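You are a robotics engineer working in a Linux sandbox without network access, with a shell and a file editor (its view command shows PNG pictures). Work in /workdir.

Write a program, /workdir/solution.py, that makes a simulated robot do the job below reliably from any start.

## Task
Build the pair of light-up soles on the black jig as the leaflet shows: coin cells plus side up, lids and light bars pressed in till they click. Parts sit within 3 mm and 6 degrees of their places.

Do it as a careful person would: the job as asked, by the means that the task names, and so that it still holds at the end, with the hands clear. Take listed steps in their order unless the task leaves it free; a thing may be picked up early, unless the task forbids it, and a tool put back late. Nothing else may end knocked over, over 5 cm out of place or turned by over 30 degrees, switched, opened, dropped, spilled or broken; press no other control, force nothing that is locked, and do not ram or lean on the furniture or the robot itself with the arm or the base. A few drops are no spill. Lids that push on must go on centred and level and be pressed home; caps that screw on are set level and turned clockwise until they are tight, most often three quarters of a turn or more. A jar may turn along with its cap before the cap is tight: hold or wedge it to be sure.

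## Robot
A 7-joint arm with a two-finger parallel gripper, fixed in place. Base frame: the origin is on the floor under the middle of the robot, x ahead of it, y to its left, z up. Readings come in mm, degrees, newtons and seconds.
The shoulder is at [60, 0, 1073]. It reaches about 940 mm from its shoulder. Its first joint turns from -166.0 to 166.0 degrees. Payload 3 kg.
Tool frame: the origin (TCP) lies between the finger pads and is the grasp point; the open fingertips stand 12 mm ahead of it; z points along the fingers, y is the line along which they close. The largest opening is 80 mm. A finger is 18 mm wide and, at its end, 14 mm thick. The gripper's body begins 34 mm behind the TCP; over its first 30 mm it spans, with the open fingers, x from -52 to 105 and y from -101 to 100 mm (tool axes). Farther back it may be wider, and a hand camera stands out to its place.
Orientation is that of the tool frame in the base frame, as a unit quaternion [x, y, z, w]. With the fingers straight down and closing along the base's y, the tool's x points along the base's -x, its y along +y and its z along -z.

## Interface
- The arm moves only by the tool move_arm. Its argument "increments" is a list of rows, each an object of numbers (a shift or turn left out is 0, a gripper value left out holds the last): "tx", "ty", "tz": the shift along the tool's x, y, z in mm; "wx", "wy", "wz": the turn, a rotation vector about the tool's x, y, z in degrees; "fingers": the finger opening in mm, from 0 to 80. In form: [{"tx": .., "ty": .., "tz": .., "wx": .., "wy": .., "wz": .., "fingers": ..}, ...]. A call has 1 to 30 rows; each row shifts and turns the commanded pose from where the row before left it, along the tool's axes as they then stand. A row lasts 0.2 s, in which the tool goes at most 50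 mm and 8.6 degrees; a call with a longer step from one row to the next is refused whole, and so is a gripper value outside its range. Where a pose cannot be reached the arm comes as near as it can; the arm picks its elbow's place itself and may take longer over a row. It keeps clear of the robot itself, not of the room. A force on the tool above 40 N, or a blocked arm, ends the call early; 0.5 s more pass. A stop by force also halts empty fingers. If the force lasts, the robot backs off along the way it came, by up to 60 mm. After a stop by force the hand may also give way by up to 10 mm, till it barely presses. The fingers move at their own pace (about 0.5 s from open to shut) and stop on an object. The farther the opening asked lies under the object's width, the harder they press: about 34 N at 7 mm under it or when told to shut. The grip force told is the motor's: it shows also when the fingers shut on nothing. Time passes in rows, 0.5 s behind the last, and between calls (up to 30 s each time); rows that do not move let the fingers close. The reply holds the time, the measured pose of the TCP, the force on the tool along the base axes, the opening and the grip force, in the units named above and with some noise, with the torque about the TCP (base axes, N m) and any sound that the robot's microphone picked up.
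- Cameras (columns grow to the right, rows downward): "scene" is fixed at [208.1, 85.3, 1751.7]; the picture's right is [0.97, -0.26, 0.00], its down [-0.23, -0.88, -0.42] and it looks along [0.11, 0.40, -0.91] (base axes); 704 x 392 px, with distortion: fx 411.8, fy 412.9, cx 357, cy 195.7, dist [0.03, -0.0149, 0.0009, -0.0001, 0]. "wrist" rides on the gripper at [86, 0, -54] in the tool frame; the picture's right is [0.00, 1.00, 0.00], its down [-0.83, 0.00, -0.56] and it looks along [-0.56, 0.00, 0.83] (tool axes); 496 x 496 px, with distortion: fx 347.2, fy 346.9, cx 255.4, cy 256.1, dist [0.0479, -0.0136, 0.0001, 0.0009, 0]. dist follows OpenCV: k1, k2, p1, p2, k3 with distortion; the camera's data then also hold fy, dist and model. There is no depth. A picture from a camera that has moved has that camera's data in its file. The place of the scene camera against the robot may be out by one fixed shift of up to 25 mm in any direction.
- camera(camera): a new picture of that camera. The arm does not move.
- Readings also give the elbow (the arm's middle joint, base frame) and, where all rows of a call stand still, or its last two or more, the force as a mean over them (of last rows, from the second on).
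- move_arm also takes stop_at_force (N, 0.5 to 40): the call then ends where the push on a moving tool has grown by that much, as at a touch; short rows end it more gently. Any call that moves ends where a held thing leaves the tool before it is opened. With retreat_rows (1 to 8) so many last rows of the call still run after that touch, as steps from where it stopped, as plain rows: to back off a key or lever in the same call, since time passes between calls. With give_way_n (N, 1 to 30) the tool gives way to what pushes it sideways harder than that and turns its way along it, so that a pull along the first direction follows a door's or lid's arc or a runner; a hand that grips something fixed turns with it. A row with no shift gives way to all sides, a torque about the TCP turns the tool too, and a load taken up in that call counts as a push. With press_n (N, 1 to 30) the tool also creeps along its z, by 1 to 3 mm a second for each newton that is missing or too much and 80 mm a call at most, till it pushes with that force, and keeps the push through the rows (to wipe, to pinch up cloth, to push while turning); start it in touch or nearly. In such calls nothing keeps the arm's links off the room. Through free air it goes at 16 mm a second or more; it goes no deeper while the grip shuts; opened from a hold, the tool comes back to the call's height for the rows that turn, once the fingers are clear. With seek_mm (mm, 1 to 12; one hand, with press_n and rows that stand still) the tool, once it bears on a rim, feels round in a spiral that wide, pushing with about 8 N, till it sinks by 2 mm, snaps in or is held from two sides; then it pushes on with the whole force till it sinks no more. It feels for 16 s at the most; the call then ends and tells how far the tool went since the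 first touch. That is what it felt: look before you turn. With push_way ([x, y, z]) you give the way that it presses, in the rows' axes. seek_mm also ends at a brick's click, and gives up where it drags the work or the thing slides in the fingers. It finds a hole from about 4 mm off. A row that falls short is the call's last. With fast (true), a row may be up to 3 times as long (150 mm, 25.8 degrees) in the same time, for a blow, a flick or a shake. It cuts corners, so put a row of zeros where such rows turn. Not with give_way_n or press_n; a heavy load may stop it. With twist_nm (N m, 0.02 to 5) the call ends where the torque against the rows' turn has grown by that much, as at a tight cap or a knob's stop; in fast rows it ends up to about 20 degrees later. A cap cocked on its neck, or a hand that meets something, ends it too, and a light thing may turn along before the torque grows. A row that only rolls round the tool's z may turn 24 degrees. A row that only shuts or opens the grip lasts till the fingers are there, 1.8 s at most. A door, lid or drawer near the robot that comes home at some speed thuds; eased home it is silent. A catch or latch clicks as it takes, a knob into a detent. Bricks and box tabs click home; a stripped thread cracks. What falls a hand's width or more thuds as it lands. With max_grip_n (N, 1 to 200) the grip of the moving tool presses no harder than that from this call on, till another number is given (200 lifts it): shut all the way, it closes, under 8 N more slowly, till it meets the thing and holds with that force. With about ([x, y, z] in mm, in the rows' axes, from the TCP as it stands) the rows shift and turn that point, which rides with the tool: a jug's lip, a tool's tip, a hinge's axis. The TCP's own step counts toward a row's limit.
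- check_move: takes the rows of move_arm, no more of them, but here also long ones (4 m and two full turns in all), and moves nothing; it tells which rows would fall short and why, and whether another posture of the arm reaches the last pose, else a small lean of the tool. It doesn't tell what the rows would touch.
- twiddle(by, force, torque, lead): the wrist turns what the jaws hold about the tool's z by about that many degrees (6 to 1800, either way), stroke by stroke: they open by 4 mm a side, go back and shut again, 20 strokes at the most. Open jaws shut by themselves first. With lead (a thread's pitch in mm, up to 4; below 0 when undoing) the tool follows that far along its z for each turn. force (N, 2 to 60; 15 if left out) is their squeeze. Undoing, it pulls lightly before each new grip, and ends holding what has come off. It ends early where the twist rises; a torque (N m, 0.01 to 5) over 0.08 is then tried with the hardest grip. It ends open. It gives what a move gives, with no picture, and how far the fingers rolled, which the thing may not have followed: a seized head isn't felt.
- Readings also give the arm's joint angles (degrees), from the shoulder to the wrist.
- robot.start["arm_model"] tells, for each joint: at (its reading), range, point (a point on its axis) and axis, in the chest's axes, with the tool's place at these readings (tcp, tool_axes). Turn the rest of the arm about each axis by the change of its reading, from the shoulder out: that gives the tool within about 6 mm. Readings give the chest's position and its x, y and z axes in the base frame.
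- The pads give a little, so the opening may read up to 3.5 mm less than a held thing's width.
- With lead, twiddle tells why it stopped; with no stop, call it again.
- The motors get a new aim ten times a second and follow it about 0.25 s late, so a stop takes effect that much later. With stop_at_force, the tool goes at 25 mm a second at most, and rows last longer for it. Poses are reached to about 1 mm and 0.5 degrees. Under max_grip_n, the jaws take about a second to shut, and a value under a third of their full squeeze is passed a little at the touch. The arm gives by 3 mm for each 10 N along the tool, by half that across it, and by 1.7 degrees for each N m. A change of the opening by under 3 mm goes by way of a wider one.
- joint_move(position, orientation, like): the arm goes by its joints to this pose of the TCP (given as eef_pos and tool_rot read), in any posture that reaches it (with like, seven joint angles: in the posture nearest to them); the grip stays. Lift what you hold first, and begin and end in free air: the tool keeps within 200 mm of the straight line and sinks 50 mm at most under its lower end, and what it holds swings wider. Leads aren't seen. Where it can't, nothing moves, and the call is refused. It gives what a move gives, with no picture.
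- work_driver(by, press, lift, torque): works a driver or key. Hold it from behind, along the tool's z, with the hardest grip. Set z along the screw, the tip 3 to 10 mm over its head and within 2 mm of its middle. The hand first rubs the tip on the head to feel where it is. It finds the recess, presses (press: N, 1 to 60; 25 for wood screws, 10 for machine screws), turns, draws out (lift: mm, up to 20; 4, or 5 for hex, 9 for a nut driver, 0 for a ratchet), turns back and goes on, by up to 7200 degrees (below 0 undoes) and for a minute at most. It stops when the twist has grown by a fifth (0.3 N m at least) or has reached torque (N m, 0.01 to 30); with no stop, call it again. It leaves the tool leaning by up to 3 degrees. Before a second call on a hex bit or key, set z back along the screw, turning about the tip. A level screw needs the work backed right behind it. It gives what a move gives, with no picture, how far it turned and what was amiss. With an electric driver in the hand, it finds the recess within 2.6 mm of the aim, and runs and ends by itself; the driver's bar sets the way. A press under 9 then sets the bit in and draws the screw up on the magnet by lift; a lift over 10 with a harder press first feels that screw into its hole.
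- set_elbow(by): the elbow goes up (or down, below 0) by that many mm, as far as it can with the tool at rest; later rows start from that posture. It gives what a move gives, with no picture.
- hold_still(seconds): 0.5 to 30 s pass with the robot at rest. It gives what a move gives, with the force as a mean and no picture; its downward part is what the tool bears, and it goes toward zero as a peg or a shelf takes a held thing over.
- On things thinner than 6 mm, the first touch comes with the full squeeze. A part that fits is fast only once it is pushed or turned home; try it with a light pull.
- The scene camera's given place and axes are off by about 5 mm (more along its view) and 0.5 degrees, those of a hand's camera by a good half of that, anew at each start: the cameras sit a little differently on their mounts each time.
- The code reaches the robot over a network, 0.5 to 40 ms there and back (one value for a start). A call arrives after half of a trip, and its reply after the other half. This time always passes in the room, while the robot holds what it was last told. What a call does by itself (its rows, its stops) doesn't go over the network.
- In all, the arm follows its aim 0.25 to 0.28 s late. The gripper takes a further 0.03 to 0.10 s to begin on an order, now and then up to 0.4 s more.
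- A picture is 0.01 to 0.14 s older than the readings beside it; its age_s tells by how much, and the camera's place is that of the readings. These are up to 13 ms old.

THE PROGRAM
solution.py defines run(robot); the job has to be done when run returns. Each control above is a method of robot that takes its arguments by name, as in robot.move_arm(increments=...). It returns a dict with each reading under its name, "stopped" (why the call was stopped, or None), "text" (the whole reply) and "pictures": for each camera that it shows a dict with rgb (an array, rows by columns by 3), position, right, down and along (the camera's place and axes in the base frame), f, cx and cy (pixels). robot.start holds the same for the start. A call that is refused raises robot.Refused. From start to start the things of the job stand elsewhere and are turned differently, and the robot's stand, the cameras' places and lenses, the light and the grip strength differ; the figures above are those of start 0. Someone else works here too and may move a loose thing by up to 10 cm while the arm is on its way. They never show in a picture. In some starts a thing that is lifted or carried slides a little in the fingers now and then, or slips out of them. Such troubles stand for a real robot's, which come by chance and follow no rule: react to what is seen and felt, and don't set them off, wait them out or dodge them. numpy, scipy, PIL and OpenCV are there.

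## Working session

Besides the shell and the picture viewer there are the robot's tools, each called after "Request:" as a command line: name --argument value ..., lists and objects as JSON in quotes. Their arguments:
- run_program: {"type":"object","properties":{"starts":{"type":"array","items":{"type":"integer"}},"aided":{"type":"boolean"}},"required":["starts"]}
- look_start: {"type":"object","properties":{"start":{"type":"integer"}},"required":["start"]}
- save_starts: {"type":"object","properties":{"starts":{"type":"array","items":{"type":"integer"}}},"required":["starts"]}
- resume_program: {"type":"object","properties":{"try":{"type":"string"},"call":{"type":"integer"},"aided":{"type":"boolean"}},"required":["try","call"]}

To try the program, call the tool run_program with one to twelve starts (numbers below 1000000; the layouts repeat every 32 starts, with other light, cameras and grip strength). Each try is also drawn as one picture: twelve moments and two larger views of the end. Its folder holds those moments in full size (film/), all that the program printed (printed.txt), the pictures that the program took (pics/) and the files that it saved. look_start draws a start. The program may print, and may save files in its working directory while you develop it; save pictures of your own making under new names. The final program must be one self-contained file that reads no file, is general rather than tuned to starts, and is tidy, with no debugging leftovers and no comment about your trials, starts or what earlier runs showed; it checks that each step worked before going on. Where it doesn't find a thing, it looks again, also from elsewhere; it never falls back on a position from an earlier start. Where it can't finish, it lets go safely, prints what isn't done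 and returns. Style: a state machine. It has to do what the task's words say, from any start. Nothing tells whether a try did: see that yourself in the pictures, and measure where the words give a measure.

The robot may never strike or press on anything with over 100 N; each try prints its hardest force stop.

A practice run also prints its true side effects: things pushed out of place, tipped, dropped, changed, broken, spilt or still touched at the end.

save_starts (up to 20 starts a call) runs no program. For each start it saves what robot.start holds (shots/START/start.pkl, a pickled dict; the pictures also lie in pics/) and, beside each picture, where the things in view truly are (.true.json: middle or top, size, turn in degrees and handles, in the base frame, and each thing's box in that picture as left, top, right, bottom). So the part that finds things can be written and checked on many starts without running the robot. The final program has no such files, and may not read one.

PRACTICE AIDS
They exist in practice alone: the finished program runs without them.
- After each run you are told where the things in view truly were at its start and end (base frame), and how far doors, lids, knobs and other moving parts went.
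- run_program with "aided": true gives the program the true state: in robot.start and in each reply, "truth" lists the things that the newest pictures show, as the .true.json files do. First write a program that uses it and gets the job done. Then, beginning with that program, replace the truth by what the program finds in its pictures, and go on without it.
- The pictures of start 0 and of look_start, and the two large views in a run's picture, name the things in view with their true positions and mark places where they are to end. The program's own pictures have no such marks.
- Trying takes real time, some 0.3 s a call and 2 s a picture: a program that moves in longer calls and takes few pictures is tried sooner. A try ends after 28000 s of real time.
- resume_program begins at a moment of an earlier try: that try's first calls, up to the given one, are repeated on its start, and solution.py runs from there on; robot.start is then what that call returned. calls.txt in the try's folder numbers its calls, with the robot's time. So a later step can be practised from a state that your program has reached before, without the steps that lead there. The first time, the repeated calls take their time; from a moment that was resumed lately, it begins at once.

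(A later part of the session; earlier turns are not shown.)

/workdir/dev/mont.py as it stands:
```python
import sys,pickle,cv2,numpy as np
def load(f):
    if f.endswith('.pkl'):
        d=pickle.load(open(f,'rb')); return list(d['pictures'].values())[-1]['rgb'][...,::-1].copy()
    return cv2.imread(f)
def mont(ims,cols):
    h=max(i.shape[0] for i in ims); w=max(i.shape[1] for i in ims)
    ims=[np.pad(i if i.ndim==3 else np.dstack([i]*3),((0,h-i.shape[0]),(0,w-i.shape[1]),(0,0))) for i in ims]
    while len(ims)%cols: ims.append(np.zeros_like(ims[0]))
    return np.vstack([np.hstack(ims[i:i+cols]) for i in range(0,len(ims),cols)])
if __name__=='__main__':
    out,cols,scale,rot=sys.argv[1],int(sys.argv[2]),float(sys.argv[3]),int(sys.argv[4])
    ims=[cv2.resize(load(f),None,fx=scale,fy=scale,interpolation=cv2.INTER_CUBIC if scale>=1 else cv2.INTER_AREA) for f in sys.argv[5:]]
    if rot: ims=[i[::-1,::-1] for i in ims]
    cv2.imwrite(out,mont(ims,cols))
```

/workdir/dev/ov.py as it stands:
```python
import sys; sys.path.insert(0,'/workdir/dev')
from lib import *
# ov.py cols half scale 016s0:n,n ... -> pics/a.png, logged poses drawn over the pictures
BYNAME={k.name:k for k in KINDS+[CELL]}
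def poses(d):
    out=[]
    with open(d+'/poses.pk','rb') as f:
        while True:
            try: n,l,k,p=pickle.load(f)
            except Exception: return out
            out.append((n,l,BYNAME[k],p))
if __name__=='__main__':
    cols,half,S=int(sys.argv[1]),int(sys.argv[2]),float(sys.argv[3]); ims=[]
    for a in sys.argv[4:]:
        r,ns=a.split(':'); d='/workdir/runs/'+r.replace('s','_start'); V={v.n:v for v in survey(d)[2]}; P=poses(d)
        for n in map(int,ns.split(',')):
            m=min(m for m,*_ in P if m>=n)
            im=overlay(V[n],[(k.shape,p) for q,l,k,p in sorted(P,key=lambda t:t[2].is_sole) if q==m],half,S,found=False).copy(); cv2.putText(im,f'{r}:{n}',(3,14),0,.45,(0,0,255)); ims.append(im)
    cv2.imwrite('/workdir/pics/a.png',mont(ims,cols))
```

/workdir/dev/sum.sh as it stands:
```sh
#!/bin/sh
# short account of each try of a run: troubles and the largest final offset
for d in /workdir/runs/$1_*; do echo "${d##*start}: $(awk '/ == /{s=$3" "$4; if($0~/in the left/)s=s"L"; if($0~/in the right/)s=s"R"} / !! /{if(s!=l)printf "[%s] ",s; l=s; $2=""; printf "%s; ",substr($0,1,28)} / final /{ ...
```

```bash
cd /workdir && cat src/g_grasp.py src/f_bench.py
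```

```text
# ---------------------------------------------------------------- grasps

PAD_POINTS = grid(np.linspace(-9, 9, 37), (0,), np.linspace(-6, FINGERTIP, 73))
PAD_POINT_AREA = 0.125
EASY_TWIST = 20.0


class Grasp:
    """tool: the tool's pose in the part's frame; width: that of the part between the fingers.

    With a skew the hand is turned against a slim part, which swings square as the fingers shut;
    held is then the part's pose in the tool's frame.
    """

    def __init__(self, tool, width, skew=0):
        self.held, self.width, self.skew = inverse(tool), width, skew
        self.tool = about(apply(tool, (0, 0, 8)), level((0, 0, 0), skew)) @ tool if skew else tool
        self.opening = min(80.0, width + (18 if width > 50 else 10) + 0.45 * abs(skew))


def corner_grip(site, height, tip, pitch):
    """A grip with the fingertips so far over a part's foot, the patch where the pads touch centred on the site."""
    pose = hand_pose((0, 0, 0), 0, pitch)
    pads = apply(pose, PAD_POINTS)
    touching = pads[pads[:, 2] - pads[:, 2].min() + tip < height]
    return site @ shifted(pose, (-touching[:, 0].mean(), 0, tip - pads[:, 2].min() - height / 2))


def touch_area(kind, tool):
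    """How much of a finger's pad lies against the part."""
    pads = apply(tool, PAD_POINTS) - kind.middle
    inside = (abs(pads) < kind.size / 2 - 0.3).all(1)
    if not kind.period:
        inside &= np.linalg.norm(pads[:, :2], axis=1) < (kind.radius if abs(tool[2, 1]) > 0.5 else 4.5)
    return inside.sum() * PAD_POINT_AREA


def grasps(kind, pose, room_below):
    """The ways to take a part that lies like this, each with a cost."""
    up = pose[2, :3]
    if kind.period:
        axes = [((side, 0, 0), kind.grip_width, 0) for side in (-1, 1)]
        axes += [((0, side, 0), kind.size[1], 25) for side in (-1, 1) if kind.size[1] < 60]
    else:
        first = np.arctan2(up[0], -up[1])
        axes = [((np.cos(a), np.sin(a), 0), kind.grip_width, 0) for a in first + np.radians(np.arange(0, 360, 15))]
    axes += [((0, 0, side), kind.size[2], 25) for side in (-1, 1)]
    for axis, width, cost in axes:
        roll = np.degrees(np.arcsin(min(1, abs(up @ axis))))
        if roll > 32:
            continue
        site = frame(kind.middle + (0, kind.grip_y, 0))
        z = unit(up - (up @ axis) * np.array(axis))
        site[:3, :3] = np.c_[np.cross(axis, z), axis, z]
        flat = abs(z[2]) > 0.96
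        for pitch in (*range(-52, 33, 4), 34):
            price = cost + abs(pitch) + 1.5 * roll
            if flat and (z[2] > 0 or kind is CELL):
                tip = max(kind.grip_z - 0.03 * abs(pitch), 0.5 - room_below)
                for along in (0, -7, 7, -14, 14, -19, 19):
                    if along == 0 or (kind.period and abs(along) < abs(site[:3, 0]) @ kind.size - 24 < 30):
                        tool = corner_grip(site @ frame((along, 0, 0)), kind.size[2], tip, pitch)
                        for skew in (0, -15, 15, -28, 28, -40, 40) if width < 10 and abs(pitch) < 22 else (0,):
                            yield price + abs(along) ** 1.3 + 2.5 * abs(skew), Grasp(tool, width, skew)
            if up[2] < 0.999 or pitch == 0:
                for offset in grid((0, -5, 5), (0,), (4, 1.5, 0, -1.8, -4)):
                    tool = site @ hand_pose((0, 0, 0), 0, pitch) @ frame(offset - FINGERTIP * UP)
                    area = touch_area(kind, tool)
                    if area > 9:
                        yield price + 20 + abs(offset[0]) + 300 / area, Grasp(tool, width)


def protrusion(held):
    """How far a held part's foot stands out beyond the fingertips."""
    return apply(inverse(held), grid((-9, 9), (0,), (FINGERTIP,)))[:, 2].min()


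def seatings(room, kind, held, width, seat, base):
    """The poses in which a held part can be put on a seat, each with its cost, the cheapest first."""
    if held[2, 2] > -0.5 or protrusion(held) < -1.2:
        return []
    turns = range(0, 360, kind.period) if kind.period else np.array([90, 270]) - yaw_of(inverse(held))
    found = []
    for turn in turns:
        pose = seat @ level((0, 0, 0), turn)
        tool = pose @ inverse(held)
        if room.arm.reaches(tool) and room.clearance([tool], width + RELEASE, base.stack, working=True) > 1:
            found.append((abs(room.arm.twist(tool) - EASY_TWIST) / 25, pose))
    return sorted(found, key=lambda pair: pair[0])


def laying(kind, held, width):
    """How a held part is best laid on the table.

    Returns the quarter turns that it will still be from upright, and the tool's pose over the spot.
    """
    closing = held[1, :3]
    if abs(closing[2]) < 0.5:
        sides = [side * unit(np.cross(closing, UP)) for side in (-1, 1)]
    else:
        sides = [side * np.eye(3)[axis] for side in (-1, 1) for axis in (0, 1)]
    for rank, up in [(0, UP)] + [(1, side) for side in sides if abs(side) @ kind.size < 41 or not kind.period] + [(2, -UP)]:
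        vertical = held[:3, :3] @ up
        if vertical[2] > -0.3:
            continue
        for short in (0, 3, 6):
            turn = turn_between(vertical, -UP)
            angle = np.linalg.norm(turn_of(turn))
            tool = hand_pose((0, 0, 0), 0) @ frame(turn=turn_of(turn) * max(0, 1 - short / max(angle, 1)))
            middle = apply(tool @ held, kind.middle)
            tool = shifted(tool, (-middle[0], -middle[1], -kind.lowest(tool @ held)))
            fall = max(0, -apply(tool, finger_points(width))[:, 2].min())
            if apply(tool, HAND_BODY)[:, 2].min() + fall > 1 and fall < (4 if kind is CELL and rank == 0 else 1.2):
                return rank, shifted(tool, fall * UP)
    return 3, hand_pose((0, 0, max(FINGERTIP, -kind.lowest(hand_pose((0, 0, 0), 0) @ held))), 0)


def free_spot(room, kind, held, width):
    """The tool's pose for laying a held part on the bare table nearby, where it can well be taken again."""
    arm = room.arm
    rank, tool = laying(kind, held, width)
    laid, opening = tool @ held, max(width, kind.grip_width) + 10
    if rank == 1:
        # A part on its side is set upright by a grasp that leans toward its top.
        retake = hand_pose((0, 0, 22), np.degrees(np.arctan2(-laid[1, 2], -laid[0, 2])), 32)
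    else:
        retake = hand_pose((0, 0, kind.grip_z + FINGERTIP), wrap(yaw_of(laid) + 90, 180) if kind.period else 0)
    spots = apply(room.jig.pose, lattice(500, 0, 20))
    spots = spots[room.bench.edge_distance(spots) > kind.radius + 25]
    reach = np.linalg.norm((spots - arm.shoulder)[:, :2], axis=1)
    space = room.distance(spots + UP) - kind.radius
    cost = (np.linalg.norm(spots - arm.aim[:3, 3], axis=1) + 12 * np.maximum(0, 35 - space)
            + 3 * np.maximum(0, abs(reach - 560) - 130))
    for spot in spots[space > 8][np.argsort(cost[space > 8])][:120]:
        for twist in (0, 180, 30, -30, 150, 60, -60, 120, 90, -90):
            place = level(spot, arm.bearing(spot) + twist)
            poses = [place @ tool, place @ retake, shifted(place @ tool, 50 * UP)]
            if all(arm.reaches(pose, 20) for pose in poses) and room.clearance(poses, opening, working=True) > 4:
                return poses[0]
    return None


def choose_grasp(room, part, seat, base, shunned=()):
    """The best way to take a part for its seat: upright, with room, and unlike the shunned tool poses."""
    kind, arm = part.kind, room.arm
    options = []
    for cost, grasp in grasps(kind, part.pose, 5 * (kind is CELL and room.board_under(part) is not None)):
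        tool = part.pose @ grasp.tool
        if arm.reaches(tool, 6) and apply(tool, finger_points(grasp.opening))[:, 2].min() > room.table + 0.15:
            tried = sum(np.linalg.norm(turn_of(inverse(other) @ tool)) < 25 and gap(other, tool) < 12 for other in shunned)
            cost += abs(arm.twist(tool) - EASY_TWIST) / 25 + 40 * tried + 15 * (not arm.reaches(tool))
            options.append((cost, tool, grasp))
    best = (np.inf, None)
    for cost, tool, grasp in sorted(options, key=lambda option: option[0]):
        if cost >= best[0]:
            break
        space = room.clearance([shifted(tool, z * UP) for z in (0, 25, 55)], grasp.opening, [part], working=True)
        if space > 0.3:
            ends = seatings(room, kind, grasp.held, grasp.width, seat, base)
            cost += ends[0][0] if ends else 60 + 150 * laying(kind, grasp.held, grasp.width)[0]
            cost += 0.6 * max(0, 8 - space) ** 2
            if cost < best[0]:
                best = (cost, grasp)
    return best[1]


# ---------------------------------------------------------------- room to move


class Part:
    """A part and where it is. base: the part that bears it, if any."""

    def __init__(self, kind, pose, base=None):
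        self.kind, self.pose, self.base = kind, pose, base
        self.built_in = False

    @property
    def middle(self):
        return apply(self.pose, self.kind.middle)

    @property
    def stack(self):
        """The part and all that bear it."""
        return [self] + (self.base.stack if self.base else [])

    def distance(self, points, stretch=1.0):
        """From each point to the part; a gap above it counts stretch times."""
        local = apply(inverse(self.pose), points)
        aside, beyond = self.kind.aside(local), np.maximum(local[..., 2] - self.kind.size[2], -local[..., 2])
        distance = np.hypot(np.maximum(aside, 0), np.maximum(beyond, 0)) + np.minimum(np.maximum(aside, beyond), 0)
        return np.maximum(distance, stretch * (points[..., 2] - apply(self.pose, self.kind.hull)[:, 2].max()))


def opened(mask, size):
    return cv2.morphologyEx(mask.astype(np.uint8), cv2.MORPH_OPEN, np.ones((size, size), np.uint8))


class Bench:
    """How high the other things on the table stand, carved from where pictures show its bare top."""

    HALF, SCALE = 720, 4.0
    LEVELS = (0, 8, 16, 26, 38, 52, 68, 90, 120, 160, 210, 280)
    SHEET_AREA, SHEET_SLOPE = 25000, 2.2

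    def __init__(self, views, top, parts):
        self.top = top
        steps = np.arange(-self.HALF, self.HALF + 0.01, self.SCALE)
        self.cells = apply(top, lifted(np.stack(np.meshgrid(steps, steps), -1), 0))
        sights = [(view, self._clear_pixels(view, parts)) for view in views]
        solid = self._carve(np.ones(self.cells.shape[:2], bool), sights, 0)
        bare = cv2.connectedComponents(opened(~solid, 5))[1]
        table = (bare == bare[len(steps) // 2, len(steps) // 2]).astype(np.uint8)
        cv2.fillConvexPoly(table, cv2.convexHull(cv2.findNonZero(table)), 1)
        self.inland = self._distances(table == 0)
        solid &= self.inland > 12

        # Large things behind the jig are leaflets, which lean back from their front edge.
        _, labels, stats, middles = cv2.connectedComponentsWithStats(solid.astype(np.uint8))
        is_sheet = ((stats[:, cv2.CC_STAT_AREA] * self.SCALE ** 2 > self.SHEET_AREA)
                    & (middles[:, 1] * self.SCALE - self.HALF > JIG_SIDE))
        sheets = solid & is_sheet[labels]
        solid &= ~sheets
        self.solids = []
        for z in self.LEVELS[:-1]:
            solid = self._carve(solid, sights, z)
            back = int(z / self.SHEET_SLOPE / self.SCALE)
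            leaning = cv2.dilate(np.roll(sheets, back, 0).astype(np.uint8), np.ones((1, back // 4 * 2 + 1), np.uint8))
            self.solids.append(solid | (sheets & (leaning > 0)))
        self.asides = [self._distances(solid) for solid in self.solids]

    def clear(self, part):
        """Takes a part that has since been recognised out of the map."""
        elsewhere = np.linalg.norm((self.cells - part.middle)[..., :2], axis=2) > part.kind.radius + 8
        self.solids = [solid & elsewhere for solid in self.solids]
        self.asides = [self._distances(solid) for solid in self.solids]

    @staticmethod
    def _clear_pixels(view, parts):
        pixels = view.masks["table"].copy()
        for part in parts:
            corners = apply(part.pose, grid(*zip(part.kind.low - 3, part.kind.high + 3)))
            view.paint(pixels, np.vstack([corners, part.middle]), 1)
        return opened(pixels, 5)

    def _carve(self, solid, sights, z):
        solid = solid.copy()
        for view, clear in sights:
            points = self.cells[solid] + z * UP
            solid[solid] = ~(view.sees(points) & (view.colours(view.project(points), clear) > 0.9))
        return opened(solid, 3) > 0

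    def _distances(self, solid):
        return np.minimum(cv2.distanceTransform((~solid).astype(np.uint8), cv2.DIST_L2, 5), 200) * self.SCALE

    def _index(self, points):
        cell = np.round((apply(inverse(self.top), points)[..., :2] + self.HALF) / self.SCALE).astype(int)
        cell = np.clip(cell, 0, len(self.cells) - 1)
        return cell[..., 1], cell[..., 0]

    def distance(self, points):
        """From each point to the nearest of those things."""
        index, z = self._index(points), points[..., 2] - self.top[2, 3]
        return np.min([np.hypot(aside[index], np.maximum(z - top, 0))
                       for aside, top in zip(self.asides, self.LEVELS[1:])], 0)

    def edge_distance(self, points):
        return self.inland[self._index(points)]


HAND_BODY = np.vstack([grid((-26, 0, 26), np.linspace(-101, 101, 15), (-35,)),
                       grid((-33, 33), np.linspace(-101, 101, 15), (-55, -100)),
                       grid((-52,), np.linspace(-45, 45, 7), (-45, -72, -100)),
                       grid((55, 75, 95), np.linspace(-30, 30, 5), (-47,)),
                       grid((70, 105), np.linspace(-30, 30, 5), (-58, -90)),
                       *[lifted(circle(110, step=20)[0], z) for z in (-135, -170, -210, -250, -290)]])
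BODY_MARGIN, WRIST_RADIUS = 3.0, 65.0


def finger_points(opening):
    side = np.array([(x, opening / 2 + out, z) for x in (-9, 0, 9)
                     for out, z in ((0, 12), (7, 12), (14, 12), (15, 2), (19, -10), (24, -22), (27, -33))])
    return np.vstack([side, side * (1, -1, 1)])


class Room:
    """What is known of the table, and ways for the hand among it."""

    def __init__(self, arm, jig):
        self.arm = arm
        self.jig = Part(JIG, shifted(jig, -JIG_THICK * UP))
        self.pins = [Part(PIN, jig @ level((x, y, 0))) for x, y in PINS]
        self.table = self.jig.pose[2, 3]
        self.parts = []
        self.bench = None

    def chart(self, views):
        self.bench = Bench(views, self.jig.pose, [self.jig] + self.parts)

    def relocate(self, part, pose):
        """Gives a part a new pose; what it bears goes along."""
        change = pose @ inverse(part.pose)
        for other in self.parts:
            if part in other.stack:
                other.pose = change @ other.pose

    def board_under(self, cell):
        return next((part for part in self.parts if part.kind is BOARD and gap(part.pose, cell.pose) < 6), None)

    def ground(self, points):
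        """The height at which something comes to rest over each of these points."""
        height = np.full(points.shape[:-1], self.table)
        for part in [self.jig] + self.parts:
            local = apply(inverse(part.pose), points)
            tops = np.where(part.kind.aside(local) < 0, part.kind.size[2], -np.inf)
            if part.kind is BOARD:
                tops = np.where(np.linalg.norm(local[..., :2], axis=-1) < 5, POST_TOP, tops)
            height = np.maximum(height, part.pose[2, 3] + tops)
        return height

    def distance(self, points, ignore=(), stretch=1.0):
        """From each point to the nearest thing on the table."""
        distance = self.bench.distance(points)
        for part in [self.jig] + self.pins + self.parts:
            near = np.linalg.norm(points - part.middle, axis=1) < part.kind.radius + 80
            if part not in ignore and near.any():
                distance[near] = np.minimum(distance[near], part.distance(points[near], stretch))
        return distance

    def clearance(self, poses, opening, ignore=(), load=np.zeros((0, 3)), working=False):
        """The least room round the hand in any of the poses.

        Fingers and load may touch what is in ignore. A working hand needs little room below it.
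        """
        body = np.vstack([apply(pose, HAND_BODY) for pose in poses])
        tips = np.vstack([apply(pose, np.vstack([finger_points(opening), load])) for pose in poses])
        wrists = np.array([self.arm.wrist(pose) for pose in poses])
        over_table = 8 * (body[:, 2].min() - self.table - 0.5) if working else min(body[:, 2].min(), tips[:, 2].min()) - self.table
        return min(over_table, self.distance(body).min() - BODY_MARGIN, self.bench.distance(wrists).min() - WRIST_RADIUS,
                   self.distance(tips, ignore, 20 if working else 1).min())

    def route(self, goal, opening, load=np.zeros((0, 3)), step=40.0):
        """Poses that lead to the goal: the most direct way with room to spare, else the roomiest."""
        arm, start = self.arm, self.arm.aim
        need = min(10, self.clearance([start, goal], opening, load=load) - 1)
        best = None
        for rise, draw in [(None, 0)] + [(r, d) for r in (0, 40, 100, 180, 280) for d in (0, 70, 160)]:
            if rise is None:
                legs = [(arm.arc, start, goal)]
            else:
                z = min(max(start[2, 3], goal[2, 3]) + rise, self.table + 420)
                a, b = (arm.drawn_in(at_height(pose, z), draw) for pose in (start, goal))
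                legs = [(arm.line, start, a), (arm.arc, a, b), (arm.line, b, goal)]
            room = self.clearance([pose for way, a, b in legs for pose in way(a, b, 15)], opening, load=load)
            if best is None or room > best[0]:
                best = (room, legs)
            if room >= need:
                break
        return [pose for way, a, b in best[1] for pose in way(a, b, step)]

    def vantage(self, target, turn, slant, distance):
        """A free pose that shows the target, near the one asked; turn counts from the arm's bearing."""
        changes = grid(np.arange(-120, 121, 20), np.arange(-24, 41, 8), (0, 40, 90, 160, 260))
        for more_turn, more_slant, farther in changes[np.argsort(abs(changes) @ (1, 1.5, 0.6), kind="stable")]:
            pose = self.arm.view_pose(target, self.arm.bearing(target) + turn + more_turn,
                                      slant + more_slant, distance + farther)
            if not (0 <= slant + more_slant <= 60 and self.arm.reaches(pose, 20)):
                continue
            if self.bench is None:
                if pose[2, 3] > self.table + SAFE_HEIGHT:
                    return pose
            else:
                sight = np.linspace(target, apply(pose, self.arm.mount[:3, 3]), 20)[3:]
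                if self.clearance([pose], 80) > 12 and self.bench.distance(sight).min() > 0:
                    return pose
        return None


SAFE_HEIGHT = 290.0
```

```bash
cd /workdir && ls runs | tail -12; sh dev/sum.sh 019 | cut -c1-260; cat dev/debug.py
```

```text
018_start85
018_start86
018_start87
018_start88
019_start106
019_start89
019_start90
019_start91
019_start92
019_start93
019_start94
019_start95
106: [right sole] 75  hop; 82  hop; 89  hop; 99  hop; 106  hop; 114  hop; 120  hop; 126  hop; 133  hop; 138  hop; [battery lidL] 282  slid; 293  hop; 301  hop; 305  hop; 309  hop; 313  hop; 321  hop; 325  hop; 331  hop; 335  hop; 339  hop; max 0.9
89: [red lightR] 279  the hand met something ; [blue lightL] 331  hop; [forefoot padR] 416  centre sole; max 2.7
90: [forefoot padL] 351  hop; 356  hop; max 2.2
91: [battery lidL] 211  hop; 215  hop; [forefoot padR] 384  slid; max 1.4
92: [forefoot padL] 347  slid; [forefoot padR] 380  hop; 387  hop; 392  hop; 396  hop; 400  hop; 407  hop; 411  hop; 415  hop; 425  hop; 435  hop; 445  hop; 454  hop; 464  hop; 466  set down [535.3 498.7 7; max 2.0
93: [blue lightL] 296  hop; 300  hop; max 1.5
94: 35  short 15; [red lightR] 314  it does not go home; 347  it does not go home; 385  it does not go home; 420  it does not go home; 443  hop; 445  slid; 447  it slipped from the fin; 474  hop; 477  hop; 480  hop; 483  hop; 486  hop; 489  hop; 492  hop; 495 
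95: max 1.4

_notes = None
def note(*a):
    def f(x):
        if isinstance(x, Kind): return x.name
        if isinstance(x, np.ndarray): return '[' + ' '.join('%.1f' % v for v in x.ravel()) + ']'
        return '%.2f' % x if isinstance(x, (float, np.floating)) else str(x)
    if not _notes: return
    P = [x for x in a if isinstance(x, np.ndarray) and x.shape == (4, 4)]
    if P: _pk.dump((_notes[1].n, a[0], a[1].name, P[0]), _notes[2]); _notes[2].flush()
    print(_notes[1].n, *[f(x) for x in a if not any(x is p for p in P)], file=_notes[0], flush=True)
def run(robot):
    global _notes
    robot = Rec(robot); _notes = (open('steps.txt', 'w'), robot, open('poses.pk', 'wb')); job = Job(robot)
    try: job.run()
    finally:
        a = job.arm
        if job.room: _pk.dump((shifted(job.room.jig.pose, 10 * UP), a.mount, a.mount_error, a.reading_shift), open('cal.pk', 'wb'))
```

```bash
cd /workdir && cat dev/errs.py; python dev/errs.py 019 2>&1 | cut -c1-220 | head -80
```

```text
import sys; sys.path.insert(0,'/workdir/dev')
from ov import *
from collections import defaultdict
def true_of(T,k,p):
    m=apply(p,k.middle); w=k.name.split()[-1]
    c=[t for t in T if t['name'].endswith(w) and np.linalg.norm(m-t['centre'])<14]
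    return min(c,key=lambda t:np.linalg.norm(m-t['centre'])) if c else None
def dataset(run):
    for d in sorted(glob.glob(f'/workdir/runs/{run}_*')):
        R=replies(d); arm,jig,vs=survey(d); V={v.n:v for v in vs}; rows=[]
        for n,l,k,p in poses(d):
            m=max(i for i in V if i<=n); t=true_of(R[m][2]['truth'],k,p)
            if t: rows.append((m,l,k,p,t,V[m]))
        off=np.median([apply(p,k.middle)-t['centre'] for m,l,k,p,t,v in rows if l=='track' and k.is_sole and gap(p,jig)<80],0)
        off[2]=jig[2,3]-750
        yield d,jig,off,rows
if __name__=='__main__':
    S=defaultdict(list)
    for run in sys.argv[1:]:
      for d,jig,off,rows in dataset(run):
        for m,l,k,p,t,v in rows:
            on=gap(p,jig)<130; e=apply(p,k.middle)-t['centre']-off; ye=wrap(yaw_of(p)-t['yaw'],k.period) if k.period else 0
            S[(k.name.split()[-1],l,'jig' if on else 'table')].append([*(e@level_axes(v.tool)),ye])
    for key in sorted(S):
        a=np.array(S[key]); print('%-28s'%' '.join(key),len(a),'mean',a.mean(0),'sd',a.std(0),'max',abs(a).max(0))
bar gripped jig              9 mean [ 0.03  0.04 -0.31  0.08] sd [0.44 0.25 0.31 0.37] max [0.81 0.4  0.68 0.68]
bar gripped table            36 mean [-0.07 -0.18 -0.39  0.  ] sd [0.56 0.4  0.27 0.31] max [1.5  1.01 0.93 0.84]
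bar in hand jig              159 mean [ 0.05  0.06 -0.15  0.14] sd [0.5  0.34 0.41 0.26] max [1.29 0.94 1.19 0.81]
bar maybe slid jig           1 mean [-4.84  0.2  -3.44  0.1 ] sd [0. 0. 0. 0.] max [4.84 0.2  3.44 0.1 ]
bar track jig                75 mean [ 0.55 -0.13 -0.89  0.08] sd [0.64 0.34 0.51 0.4 ] max [1.91 0.98 1.54 1.97]
bar track table              38 mean [ 0.03 -0.08  0.23  0.04] sd [0.5  0.42 0.51 0.34] max [1.12 1.07 1.1  0.64]
case gripped table           16 mean [-0.14 -0.11 -0.38 -0.02] sd [0.37 0.34 0.13 0.34] max [0.79 0.7  0.64 0.64]
case in hand jig             32 mean [ 0.15 -0.02 -0.16  0.07] sd [0.45 0.32 0.38 0.36] max [1.27 0.93 0.93 0.72]
case track jig               16 mean [ 0.17 -0.02 -0.51  0.24] sd [0.29 0.48 0.02 0.29] max [0.6  1.08 0.55 1.01]
case track table             16 mean [-0.25 -0.13 -0.36 -0.01] sd [0.35 0.41 0.24 0.25] max [0.82 0.99 0.86 0.55]
cell gripped table           16 mean [ 0.32 -0.13 -0.73  0.  ] sd [0.45 0.41 0.31 0.  ] max [0.88 0.8  1.64 0.  ]
cell in hand jig             32 mean [ 0.41 -0.12 -0.57  0.  ] sd [0.53 0.37 0.39 0.  ] max [1.57 0.96 1.27 0.  ]
cell track jig               16 mean [ 0.05 -0.15  0.24  0.  ] sd [0.42 0.36 0.03 0.  ] max [1.01 0.68 0.28 0.  ]
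cell track table             16 mean [ 0.13 -0.33 -0.73  0.  ] sd [0.48 0.38 0.18 0.  ] max [0.91 1.1  0.97 0.  ]
lid gripped table            16 mean [-0.01  0.03 -0.45  0.01] sd [0.43 0.42 0.33 0.43] max [1.18 0.72 1.03 0.84]
lid in hand jig              45 mean [ 0.61 -0.18 -2.51 -0.31] sd [1.28 0.37 3.82 0.67] max [3.15 1.15 9.19 1.52]
lid maybe slid jig           12 mean [ 3.71 -0.12 -7.08 -1.  ] sd [2.28 0.36 1.53 0.36] max [ 5.26  0.72 11.78  1.7 ]
lid track jig                30 mean [ 0.56 -0.04 -1.    0.22] sd [0.55 0.36 0.49 0.36] max [1.77 0.77 1.8  0.82]
lid track table              16 mean [ 0.27 -0.01  0.16  0.04] sd [0.46 0.34 0.19 0.29] max [1.26 0.67 0.62 0.74]
pad gripped table            15 mean [-0.04 -0.2  -0.2   0.  ] sd [0.57 0.4  0.51 0.  ] max [1.5  0.83 1.37 0.  ]
pad in hand jig              46 mean [ 0.16 -0.34 -0.28  0.  ] sd [0.67 0.48 0.48 0.  ] max [2.1  1.12 1.23 0.  ]
pad maybe slid jig           2 mean [-0.38 -0.43 -0.21  0.  ] sd [1.42 0.03 0.58 0.  ] max [1.8  0.46 0.78 0.  ]
pad track jig                28 mean [ 0.25 -0.08 -0.54  0.  ] sd [0.34 0.42 0.04 0.  ] max [0.89 0.95 0.6  0.  ]
pad track table              15 mean [-0.25 -0.28 -0.23  0.  ] sd [0.51 0.38 0.15 0.  ] max [1.44 1.03 0.51 0.  ]
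sole gripped jig             1 mean [ 0.08 -0.47 -0.27  0.06] sd [0. 0. 0. 0.] max [0.08 0.47 0.27 0.06]
sole gripped table           16 mean [ 0.07 -0.06 -0.31  0.17] sd [0.47 0.27 0.15 0.32] max [0.94 0.56 0.5  0.63]
sole in hand jig             43 mean [ 1.2  -0.18 -0.47  0.13] sd [1.77 0.39 0.44 0.3 ] max [4.81 1.06 1.65 0.89]
sole maybe slid jig          12 mean [ 3.87 -0.35 -0.54  0.21] sd [0.28 0.34 0.39 0.34] max [4.47 0.92 1.36 0.86]
sole track jig               340 mean [ 0.05 -0.02 -0.38  0.04] sd [0.54 0.36 1.95 0.29] max [ 3.93  1.31 12.98  1.01]
sole track table             16 mean [ 0.31 -0.11 -0.56  0.02] sd [0.47 0.44 0.3  0.25] max [0.99 0.65 1.2  0.43]
```

```bash
cd /workdir && awk '$1>=60 && $1<=160' runs/019_start106/steps.txt | grep -v "in hand" | cut -c1-170; echo; awk '$1>=270 && $1<=360' runs/019_start106/steps.txt | cut -c1-170
```

```text
62 at [-0.2 -0.0 0.1]
64 gripped right sole 57.20 0.84 [0.3 -0.5 0.4]
68 maybe slid right sole 0.49 [0.0 0.2 -0.4] [-0.5 0.2 -0.1]
70 maybe slid right sole 0.51 [0.0 0.2 -0.5] [-0.6 0.2 -0.1]
75 down [-0.0 0.5 6.9] left 6.72 True [-0.6 0.1 -0.2] 
75 !! hop
77 maybe slid right sole 0.51 [0.1 0.2 -0.3] [-0.6 0.5 -0.1]
82 down [0.1 1.0 8.2] left 8.22 True [-1.0 0.2 -0.9] 
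82 !! hop
84 maybe slid right sole 0.47 [0.1 0.2 -0.6] [-0.7 0.6 -0.1]
89 down [0.2 0.1 5.5] left 5.42 True [1.2 -0.5 -1.3] 
89 !! hop
91 maybe slid right sole 0.42 [0.1 0.1 -0.6] [-0.8 0.9 -0.0]
99 down [0.1 0.0 5.3] left 5.32 True [0.0 -0.9 -1.0] 
99 !! hop
101 maybe slid right sole 0.41 [0.2 0.1 -0.6] [-0.7 1.1 -0.0]
106 down [0.6 -0.6 2.0] left 2.02 True [-0.8 0.2 -0.2] 
106 !! hop
108 maybe slid right sole 0.51 [-0.4 0.1 0.6] [-0.4 3.1 -0.0]
114 down [-0.6 1.1 4.0] left 4.02 True [0.3 -0.8 0.3] 
114 !! hop
116 maybe slid right sole 0.51 [-0.3 0.1 0.7] [-0.4 3.4 -0.0]
120 down [-0.0 -1.3 1.4] left 1.52 True [0.5 -1.1 -0.8] 
120 !! hop
122 maybe slid right sole 0.52 [-0.4 0.1 0.6] [-0.5 3.2 -0.0]
126 down [-0.8 1.4 4.5] left 4.52 True [0.1 0.4 -0.4] 
126 !! hop
128 maybe slid right sole 0.52 [-0.3 0.1 0.7] [-0.5 3.7 -0.0]
133 down [0.6 0.3 2.4] left 2.42 True [-0.3 -0.7 -0.2] 
133 !! hop
135 maybe slid right sole 0.53 [-0.3 0.1 0.7] [-0.5 3.6 -0.0]
138 down [0.1 2.4 4.8] left 4.82 True [0.8 -0.5 -0.7] 
138 !! hop
140 maybe slid right sole 0.52 [-0.3 0.1 0.7] [-0.5 3.7 -0.0]
143 down [0.1 -2.3 0.7] left 0.82 False [0.9 0.2 2.4] 
146 elbow [9.9 47.2 41.6 106.7 -44.8 43.8 -148.7] [41.9 36.8 7.4 109.4 -7.6 34.2 -171.2]
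148 track right sole 0.83 [0.8 1.9] -0.48
148 == right sole [487.8 491.7 750.5] pitch 0.00 twist -4.62 width 58
150 track right sole 0.67 [-0.1 0.3] 0.03
153 at [-0.4 0.4 -0.2]
155 gripped right sole 57.30 0.91 [0.8 0.1 -0.1]

270 pressed 4.00 -0.11 
271 == battery lid in the left sole [150.8 532.3 740.3] pitch 0.00 twist -60.41 width 28.90
273 track battery lid 1.00 [-0.3 0.0] -0.15
277 at [0.5 -0.5 -0.1]
279 gripped battery lid 28.10 0.44 [-0.3 0.0 0.6]
282 in hand battery lid 0.36
282 maybe slid battery lid 0.85 [-1.3 -0.1 -7.1] [1.0 32.5 -0.5]
282 !! slid
284 in hand battery lid 0.55
284 maybe slid battery lid 0.50 [-1.9 -0.0 -3.1] [0.4 12.0 -0.1]
286 in hand battery lid 0.53
286 maybe slid battery lid 0.53 [2.1 0.0 2.3] [0.2 -16.8 0.6]
293 down [-0.8 0.2 4.7] left 4.75 True [0.0 0.7 0.7] 
293 !! hop
295 in hand battery lid 0.52
295 maybe slid battery lid 0.36 [2.1 0.0 2.4] [-0.0 -16.9 0.1]
301 down [-0.1 0.9 5.1] left 5.05 True [-0.5 0.7 0.4] 
301 !! hop
303 in hand battery lid 0.58
303 maybe slid battery lid 0.45 [2.1 0.0 2.4] [0.0 -17.0 0.1]
305 down [0.3 -0.3 5.0] left 5.05 True [0.2 0.1 0.9] 
305 !! hop
307 in hand battery lid 0.56
307 maybe slid battery lid 0.30 [2.1 0.0 2.4] [0.1 -16.9 0.3]
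309 down [-0.9 0.4 5.1] left 5.15 True [-1.0 0.4 1.2] 
309 !! hop
311 in hand battery lid 0.59
311 maybe slid battery lid 0.49 [2.1 0.0 2.4] [0.1 -16.9 0.2]
313 down [0.4 -0.5 4.9] left 4.95 True [-0.4 -0.1 0.9] 
313 !! hop
315 in hand battery lid 0.58
315 maybe slid battery lid 0.29 [2.1 0.0 2.4] [-0.0 -16.9 0.3]
321 down [-0.2 1.2 4.6] left 4.65 True [-0.7 0.5 1.2] 
321 !! hop
323 in hand battery lid 0.62
325 down [-0.0 -1.1 4.5] left 4.55 True [-0.8 -0.9 0.3] 
325 !! hop
327 in hand battery lid 0.59
327 maybe slid battery lid 0.63 [2.1 0.1 2.4] [-0.1 -16.9 -0.2]
331 down [-0.9 0.9 4.8] left 4.85 True [-0.1 0.3 0.4] 
331 !! hop
333 in hand battery lid 0.59
333 maybe slid battery lid 0.42 [2.1 0.0 2.4] [-0.0 -16.9 0.2]
335 down [0.5 1.0 4.6] left 4.65 True [0.3 -0.3 0.3] 
335 !! hop
337 in hand battery lid 0.56
337 maybe slid battery lid 0.48 [2.1 0.0 2.4] [0.0 -17.0 0.3]
339 down [0.2 2.3 4.6] left 4.65 True [0.9 -0.5 1.2] 
339 !! hop
341 in hand battery lid 0.59
341 maybe slid battery lid 0.45 [2.1 0.0 2.3] [0.1 -16.8 0.2]
344 down [-0.0 -1.8 0.2] left 0.15 False [1.9 -0.5 3.6] 
348 track left sole 0.93 [-0.2 0.0] 0.31
348 track battery lid 0.93 [-0.1 1.1] -0.02
351 pressed 12.00 0.08 snap
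352 == battery lid in the right sole [466.7 248.4 740.3] pitch 0.02 twist 74.27 width 28.90
354 track battery lid 1.00 [0.7 -0.1] -0.12
357 at [0.5 0.3 0.5]
359 gripped battery lid 28.40 0.94 [-0.4 -0.0 -0.9]
```

```bash
cd /workdir && cat dev/lib.py dev/ov.py && cat src/c_view.py
```

```text
import glob,pickle,sys,json,os,time
sys.path.insert(0,'/workdir/dev')
from mont import mont
from draw import overlay as _ov
for _f in sorted(glob.glob('/workdir/src/*.py')): exec(compile(open(_f).read(),_f,'exec'))
np.set_printoptions(suppress=True,linewidth=200,precision=2)
_G=globals()
def overlay(*a,**k): return _ov(_G,*a,**k)
def truth(i):
    T={}
    for c in('scene','wrist'):
        for t in json.load(open(f'/workdir/shots/{i%32}/pics/000_{c}.true.json'))['things']: T[(t['name'],*t['centre'])]=t
    return list(T.values())
def rundir(r): return r if os.path.isdir(str(r)) else glob.glob(f'/workdir/runs/{int(r):03d}_*')[0]
def replies(r):
    out={}
    with open(rundir(r)+'/replies.pk','rb') as f:
        while True:
            try: n,k,kw,o=pickle.load(f)
            except Exception: break
            out[n]=(k,kw,o)
    return out
class FakeRobot:
    def __init__(s,st): s.start=st
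def survey(d):
    R=replies(d); arm=Arm(FakeRobot(R[0][2]))
    jig,arm.mount,arm.mount_error,arm.reading_shift=pickle.load(open(d+'/cal.pk','rb'))
    vs=[]; op=80
    for n,(k,kw,o) in R.items():
        if 'opening' in o: op=o['opening']
        if k=='camera' and 'wrist' in o['pictures']:
            v=arm.correct(View(o['pictures']['wrist'],opening=op)); v.n=n; vs.append(v)
    return arm,jig,vs
def note(*a): pass
KINDS=list(KIT)
import sys; sys.path.insert(0,'/workdir/dev')
from lib import *
# ov.py cols half scale 016s0:n,n ... -> pics/a.png, logged poses drawn over the pictures
BYNAME={k.name:k for k in KINDS+[CELL]}
def poses(d):
    out=[]
    with open(d+'/poses.pk','rb') as f:
        while True:
            try: n,l,k,p=pickle.load(f)
            except Exception: return out
            out.append((n,l,BYNAME[k],p))
if __name__=='__main__':
    cols,half,S=int(sys.argv[1]),int(sys.argv[2]),float(sys.argv[3]); ims=[]
    for a in sys.argv[4:]:
        r,ns=a.split(':'); d='/workdir/runs/'+r.replace('s','_start'); V={v.n:v for v in survey(d)[2]}; P=poses(d)
        for n in map(int,ns.split(',')):
            m=min(m for m,*_ in P if m>=n)
            im=overlay(V[n],[(k.shape,p) for q,l,k,p in sorted(P,key=lambda t:t[2].is_sole) if q==m],half,S,found=False).copy(); cv2.putText(im,f'{r}:{n}',(3,14),0,.45,(0,0,255)); ims.append(im)
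    cv2.imwrite('/workdir/pics/a.png',mont(ims,cols))
# ---------------------------------------------------------------- pictures


def camera_pose(picture):
    u, _, vt = np.linalg.svd(np.array([picture[k] for k in ("right", "down", "along")], float).T)
    pose = frame(picture["position"])
    pose[:3, :3] = u @ vt
    return pose


class View:
    """A picture with its camera; for the hand camera also the tool's pose and opening."""

    def __init__(self, picture, tool=None, opening=None):
        self.rgb = np.asarray(picture["rgb"], np.uint8)
        self.told = camera_pose(picture)
        self.pose = self.told
        self.focal = np.array([picture["f"], picture.get("fy", picture["f"])], float)
        self.middle = np.array([picture["cx"], picture["cy"]], float)
        self.dist = np.array(picture.get("dist", np.zeros(5)), float)
        self.size = np.array(self.rgb.shape[1::-1])
        self.tool, self.opening = tool, opening
        self.masks = {}

    @property
    def eye(self):
        return self.pose[:3, 3]

    def project(self, points):
        q = (points - self.eye) @ self.pose[:3, :3]
        depth = np.maximum(q[..., 2], 1e-3)
        x, y = np.clip(q[..., 0] / depth, -1.5, 1.5), np.clip(q[..., 1] / depth, -1.5, 1.5)
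        k1, k2, p1, p2, k3 = self.dist
        r = x * x + y * y
        s = np.minimum(r, 2.0)
        gain = 1 + s * (k1 + s * (k2 + s * k3))
        u = x * gain + 2 * p1 * x * y + p2 * (r + 2 * x * x)
        v = y * gain + 2 * p2 * x * y + p1 * (r + 2 * y * y)
        return np.stack([u, v], -1) * self.focal + self.middle

    def on_plane(self, pixels, z):
        """Where the rays through these pixels meet the level plane at height z."""
        matrix = np.diag([*self.focal, 1.0])
        matrix[:2, 2] = self.middle
        flat = cv2.undistortPoints(np.asarray(pixels, float).reshape(-1, 1, 2), matrix, self.dist)
        rays = lifted(flat[:, 0], 1) @ self.pose[:3, :3].T
        return self.eye + rays * ((z - self.eye[2]) / np.minimum(rays[:, 2:], -1e-3))

    def sees(self, points, border=4):
        """Which points lie in the picture and not behind a finger."""
        inside = abs(self.project(points) - (self.size - 1) / 2) < (self.size - 1) / 2 - border
        seen = inside[..., 0] & inside[..., 1]
        if self.tool is not None:
            to_tool = inverse(self.tool)
            eye, local = apply(to_tool, self.eye), apply(to_tool, points[seen])
            out = np.array([0, self.opening / 2, 0])
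            seen[seen] = ~np.any([behind_box(eye * mirror, local * mirror, low + out, high + out)
                                  for mirror in ((1, 1, 1), (1, -1, 1)) for low, high in FINGER_SHADE], 0)
        return seen

    def colours(self, pixels, image=None):
        """The picture's values, or those of an image of its size, at these pixels."""
        image = np.asarray(self.rgb if image is None else image, np.float32)
        flat = np.asarray(pixels, np.float32).reshape(-1, 2)
        grid = np.resize(flat, (len(flat) // 256 + 1, 256, 2))
        got = cv2.remap(image, grid, None, cv2.INTER_LINEAR, borderMode=cv2.BORDER_REPLICATE)
        return got.reshape(-1, *image.shape[2:])[:len(flat)].reshape(pixels.shape[:-1] + image.shape[2:])

    @property
    def tint(self):
        """For each pixel, the logarithms of red over green and of blue over green."""
        logs = np.log(cv2.GaussianBlur(np.float32(self.rgb), None, 0.8) + 4)
        return logs[..., ::2] - logs[..., 1:2]

    @lru_cache(maxsize=8)
    def slopes(self, colour):
        """For each pixel, the products of the slopes along rows and columns: of a mask, or of the picture."""
        image, blur = (np.dstack([self.masks[colour]] * 3) * 90, 1.5) if colour else (self.rgb, 0.7)
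        smooth = cv2.GaussianBlur(np.float32(image), None, blur)
        du, dv = (cv2.Sobel(smooth, -1, *order, scale=1 / 8) for order in ((1, 0), (0, 1)))
        return np.dstack([(du * du).sum(2), 2 * (du * dv).sum(2), (dv * dv).sum(2)])

    def sort_colours(self, table_tint):
        """Sets masks: which pixels show the bare table, and which each colour of the kit."""
        tint, light = self.tint, self.rgb[..., 1]
        like_table = np.linalg.norm(tint - table_tint, axis=2) < 0.07
        if like_table.sum() > 5000:
            table_tint, light = np.median(tint[like_table], 0), light / np.median(light[like_table])
        else:
            light = light / 160
        red, blue = np.moveaxis(tint, 2, 0)
        redder, bluer = np.moveaxis(tint - table_tint, 2, 0)
        grey = (bluer > 0.1) & (np.hypot(red, blue) < 0.2)
        masks = {
            "table": (abs(redder) < 0.045) & (bluer < 0.065) & (bluer > -0.11) & (light > 0.35),
            "white": grey & (light > 0.95),
            "black": (grey & (light < 0.7)) | (light < 0.3),
            "wood": (redder > 0.045) & (red < 0.4) & (blue < -0.1) & (blue > -3 * red),
            "yellow": (bluer < -0.13) & (red > -0.1) & (red < -0.28 * blue),
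            "green": (red < -0.15) & (blue < -0.2) & (light > 0.4),
            "red": (red > 0.22) & (blue > -0.5 * red),
            "blue": (red < -0.12) & (blue > 0.18),
            "copper": (red > 0.22) & (blue < -0.25)}
        self.masks = {name: mask.astype(np.uint8) for name, mask in masks.items()}

    def paint(self, mask, points, value):
        """Fills the part of a mask that the body with these corners covers."""
        if self.sees(points).any():
            cv2.fillConvexPoly(mask, cv2.convexHull(np.round(self.project(points)).astype(np.int32)), value)

    def across(self, points, tangents, reach):
        """Colour profiles across lines: their middles, normals, offsets in pixels, colours."""
        pixels = self.project(points)
        normals = unit(self.project(points + 0.1 * tangents) - pixels)[:, ::-1] * (1, -1)
        offsets = np.arange(-reach, reach + 0.01, PROFILE_STEP)
        return pixels, normals, offsets, self.colours(pixels[:, None] + normals[:, None] * offsets[:, None])


PROFILE_STEP = 0.25
FINGER_SHADE = [((-12, -2, -10), (12, 18, 14)), ((-14, 0, -25), (14, 30, -4)), ((-16, 0, -45), (16, 50, -20))]


def peaks(response, offsets, reach):
    """For each row, the offset and height of the best peak within reach (height 0: none)."""
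    inner = response[:, 1:-1]
    is_peak = (inner >= response[:, :-2]) & (inner > response[:, 2:]) & (abs(offsets[1:-1]) <= reach)
    best = (inner * is_peak * (1 - 0.5 * (offsets[1:-1] / reach) ** 2)).argmax(1)
    rows = np.arange(len(best))
    a, b, c = response[rows, best], response[rows, best + 1], response[rows, best + 2]
    fine = np.clip(0.5 * (a - c) / np.minimum(a - 2 * b + c, -1e-9), -1, 1)
    return offsets[best + 1] + fine * PROFILE_STEP, b * is_peak[rows, best]


def find_edges(view, points, tangents, reach):
    """The picture's edges near these model edges: pixels, normals and steepness."""
    pixels, normals, offsets, profile = view.across(points, tangents, reach + 2.5)
    slope = gaussian_filter1d(profile, 0.6 / PROFILE_STEP, axis=1, order=1, mode="nearest") / PROFILE_STEP
    offset, strength = peaks(np.linalg.norm(slope, axis=2), offsets, reach)
    shadow_gain = np.sqrt(110 / np.clip(profile.mean((1, 2)), 28, 110))
    return pixels + normals * offset[:, None], normals, strength * shadow_gain


EDGE_FLOOR = 6.0


def fit(shape, pose, views, slack, reaches=(6, 3, 2, 1.5), axes=None, shades=()):
    """Moves a shape until its edges lie on those of the pictures.

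    slack: how far the pose may be out along and about the axes (the base's unless given).
    shades: (pose, low, high) of boxes that may hide it.
    Returns the pose and the share of its visible edges that the pictures bear out.
    """
    axes = np.eye(3) if axes is None else axes
    slack = np.asarray(slack, float)
    start, change, support = pose, np.zeros(6), 0.0
    for reach in reaches:
        matches, count = [], 0
        for view in views:
            seen = shape.visible(pose, view, shades)
            count += seen.sum()
            if seen.any():
                pixels, normals, strength = find_edges(
                    view, apply(pose, shape.points[seen]), shape.tangents[seen] @ pose[:3, :3].T, reach)
                found = strength > EDGE_FLOOR
                trust = np.minimum(strength[found] / 25, 1) ** 2
                matches.append((view, shape.points[seen][found], pixels[found], normals[found], trust))
        if sum(len(m[1]) for m in matches) < 12:
            return pose, 0.0
        for scale in (reach / 2, reach / 3, reach / 4):
            rows, misses = [], []
            for view, local, pixels, normals, _ in matches:
                points = apply(pose, local)
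                at = view.project(points)
                pull = np.stack([((view.project(points + 0.1 * e) - at) * normals).sum(1) * 10
                                 for e in np.eye(3)], 1)
                rows.append(np.c_[pull @ axes, np.radians(np.cross(points - pose[:3, 3], pull)) @ axes])
                misses.append(((pixels - at) * normals).sum(1))
            rows, miss = np.vstack(rows) * slack, np.hstack(misses)
            weight = 2 * np.hstack([m[4] for m in matches]) / (1 + (miss / scale) ** 2)
            change += np.linalg.solve(rows.T * weight @ rows + np.eye(6), rows.T @ (weight * miss) - change)
            move = change * slack
            pose = frame(start[:3, 3] + axes @ move[:3], axes @ move[3:]) @ shifted(start, -start[:3, 3])
        support = (abs(miss) < 0.9).sum() / count
    return pose, support


def edge_scores(shape, poses, shifts, views, shades=(), colour=None):
    """For each pose and each shift of it, how well the shape's edges lie along those of the pictures."""
    scores = np.zeros((len(poses), len(shifts)))
    for row, pose in zip(scores, poses):
        count = 10
        for view in views:
            chosen = np.flatnonzero(shape.visible(pose, view, shades))
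            chosen = chosen[::len(chosen) // 60 + 1]
            if len(chosen):
                points = apply(pose, shape.points[chosen])
                v, u = unit(view.project(points + 0.1 * shape.tangents[chosen] @ pose[:3, :3].T)
                            - view.project(points)).T * [[-1], [1]]
                slopes = view.colours(view.project(points + shifts[:, None]), view.slopes(colour))
                across = np.maximum((slopes * np.c_[u * u, u * v, v * v]).sum(2), 0)
                whole = slopes[..., 0] + slopes[..., 2] + 1e-6
                row += ((across / whole) ** 4 * np.sqrt(across / (across + 200))).sum(1)
                count += len(chosen)
        row /= count
    return scores


def search(shape, poses, shifts, views, shades=(), colour=None):
    """The poses, best first, each with its best shift."""
    scores = edge_scores(shape, poses, shifts, views, shades, colour)
    return [shifted(poses[n], shifts[scores[n].argmax()]) for n in np.argsort(-scores.max(1))]
```

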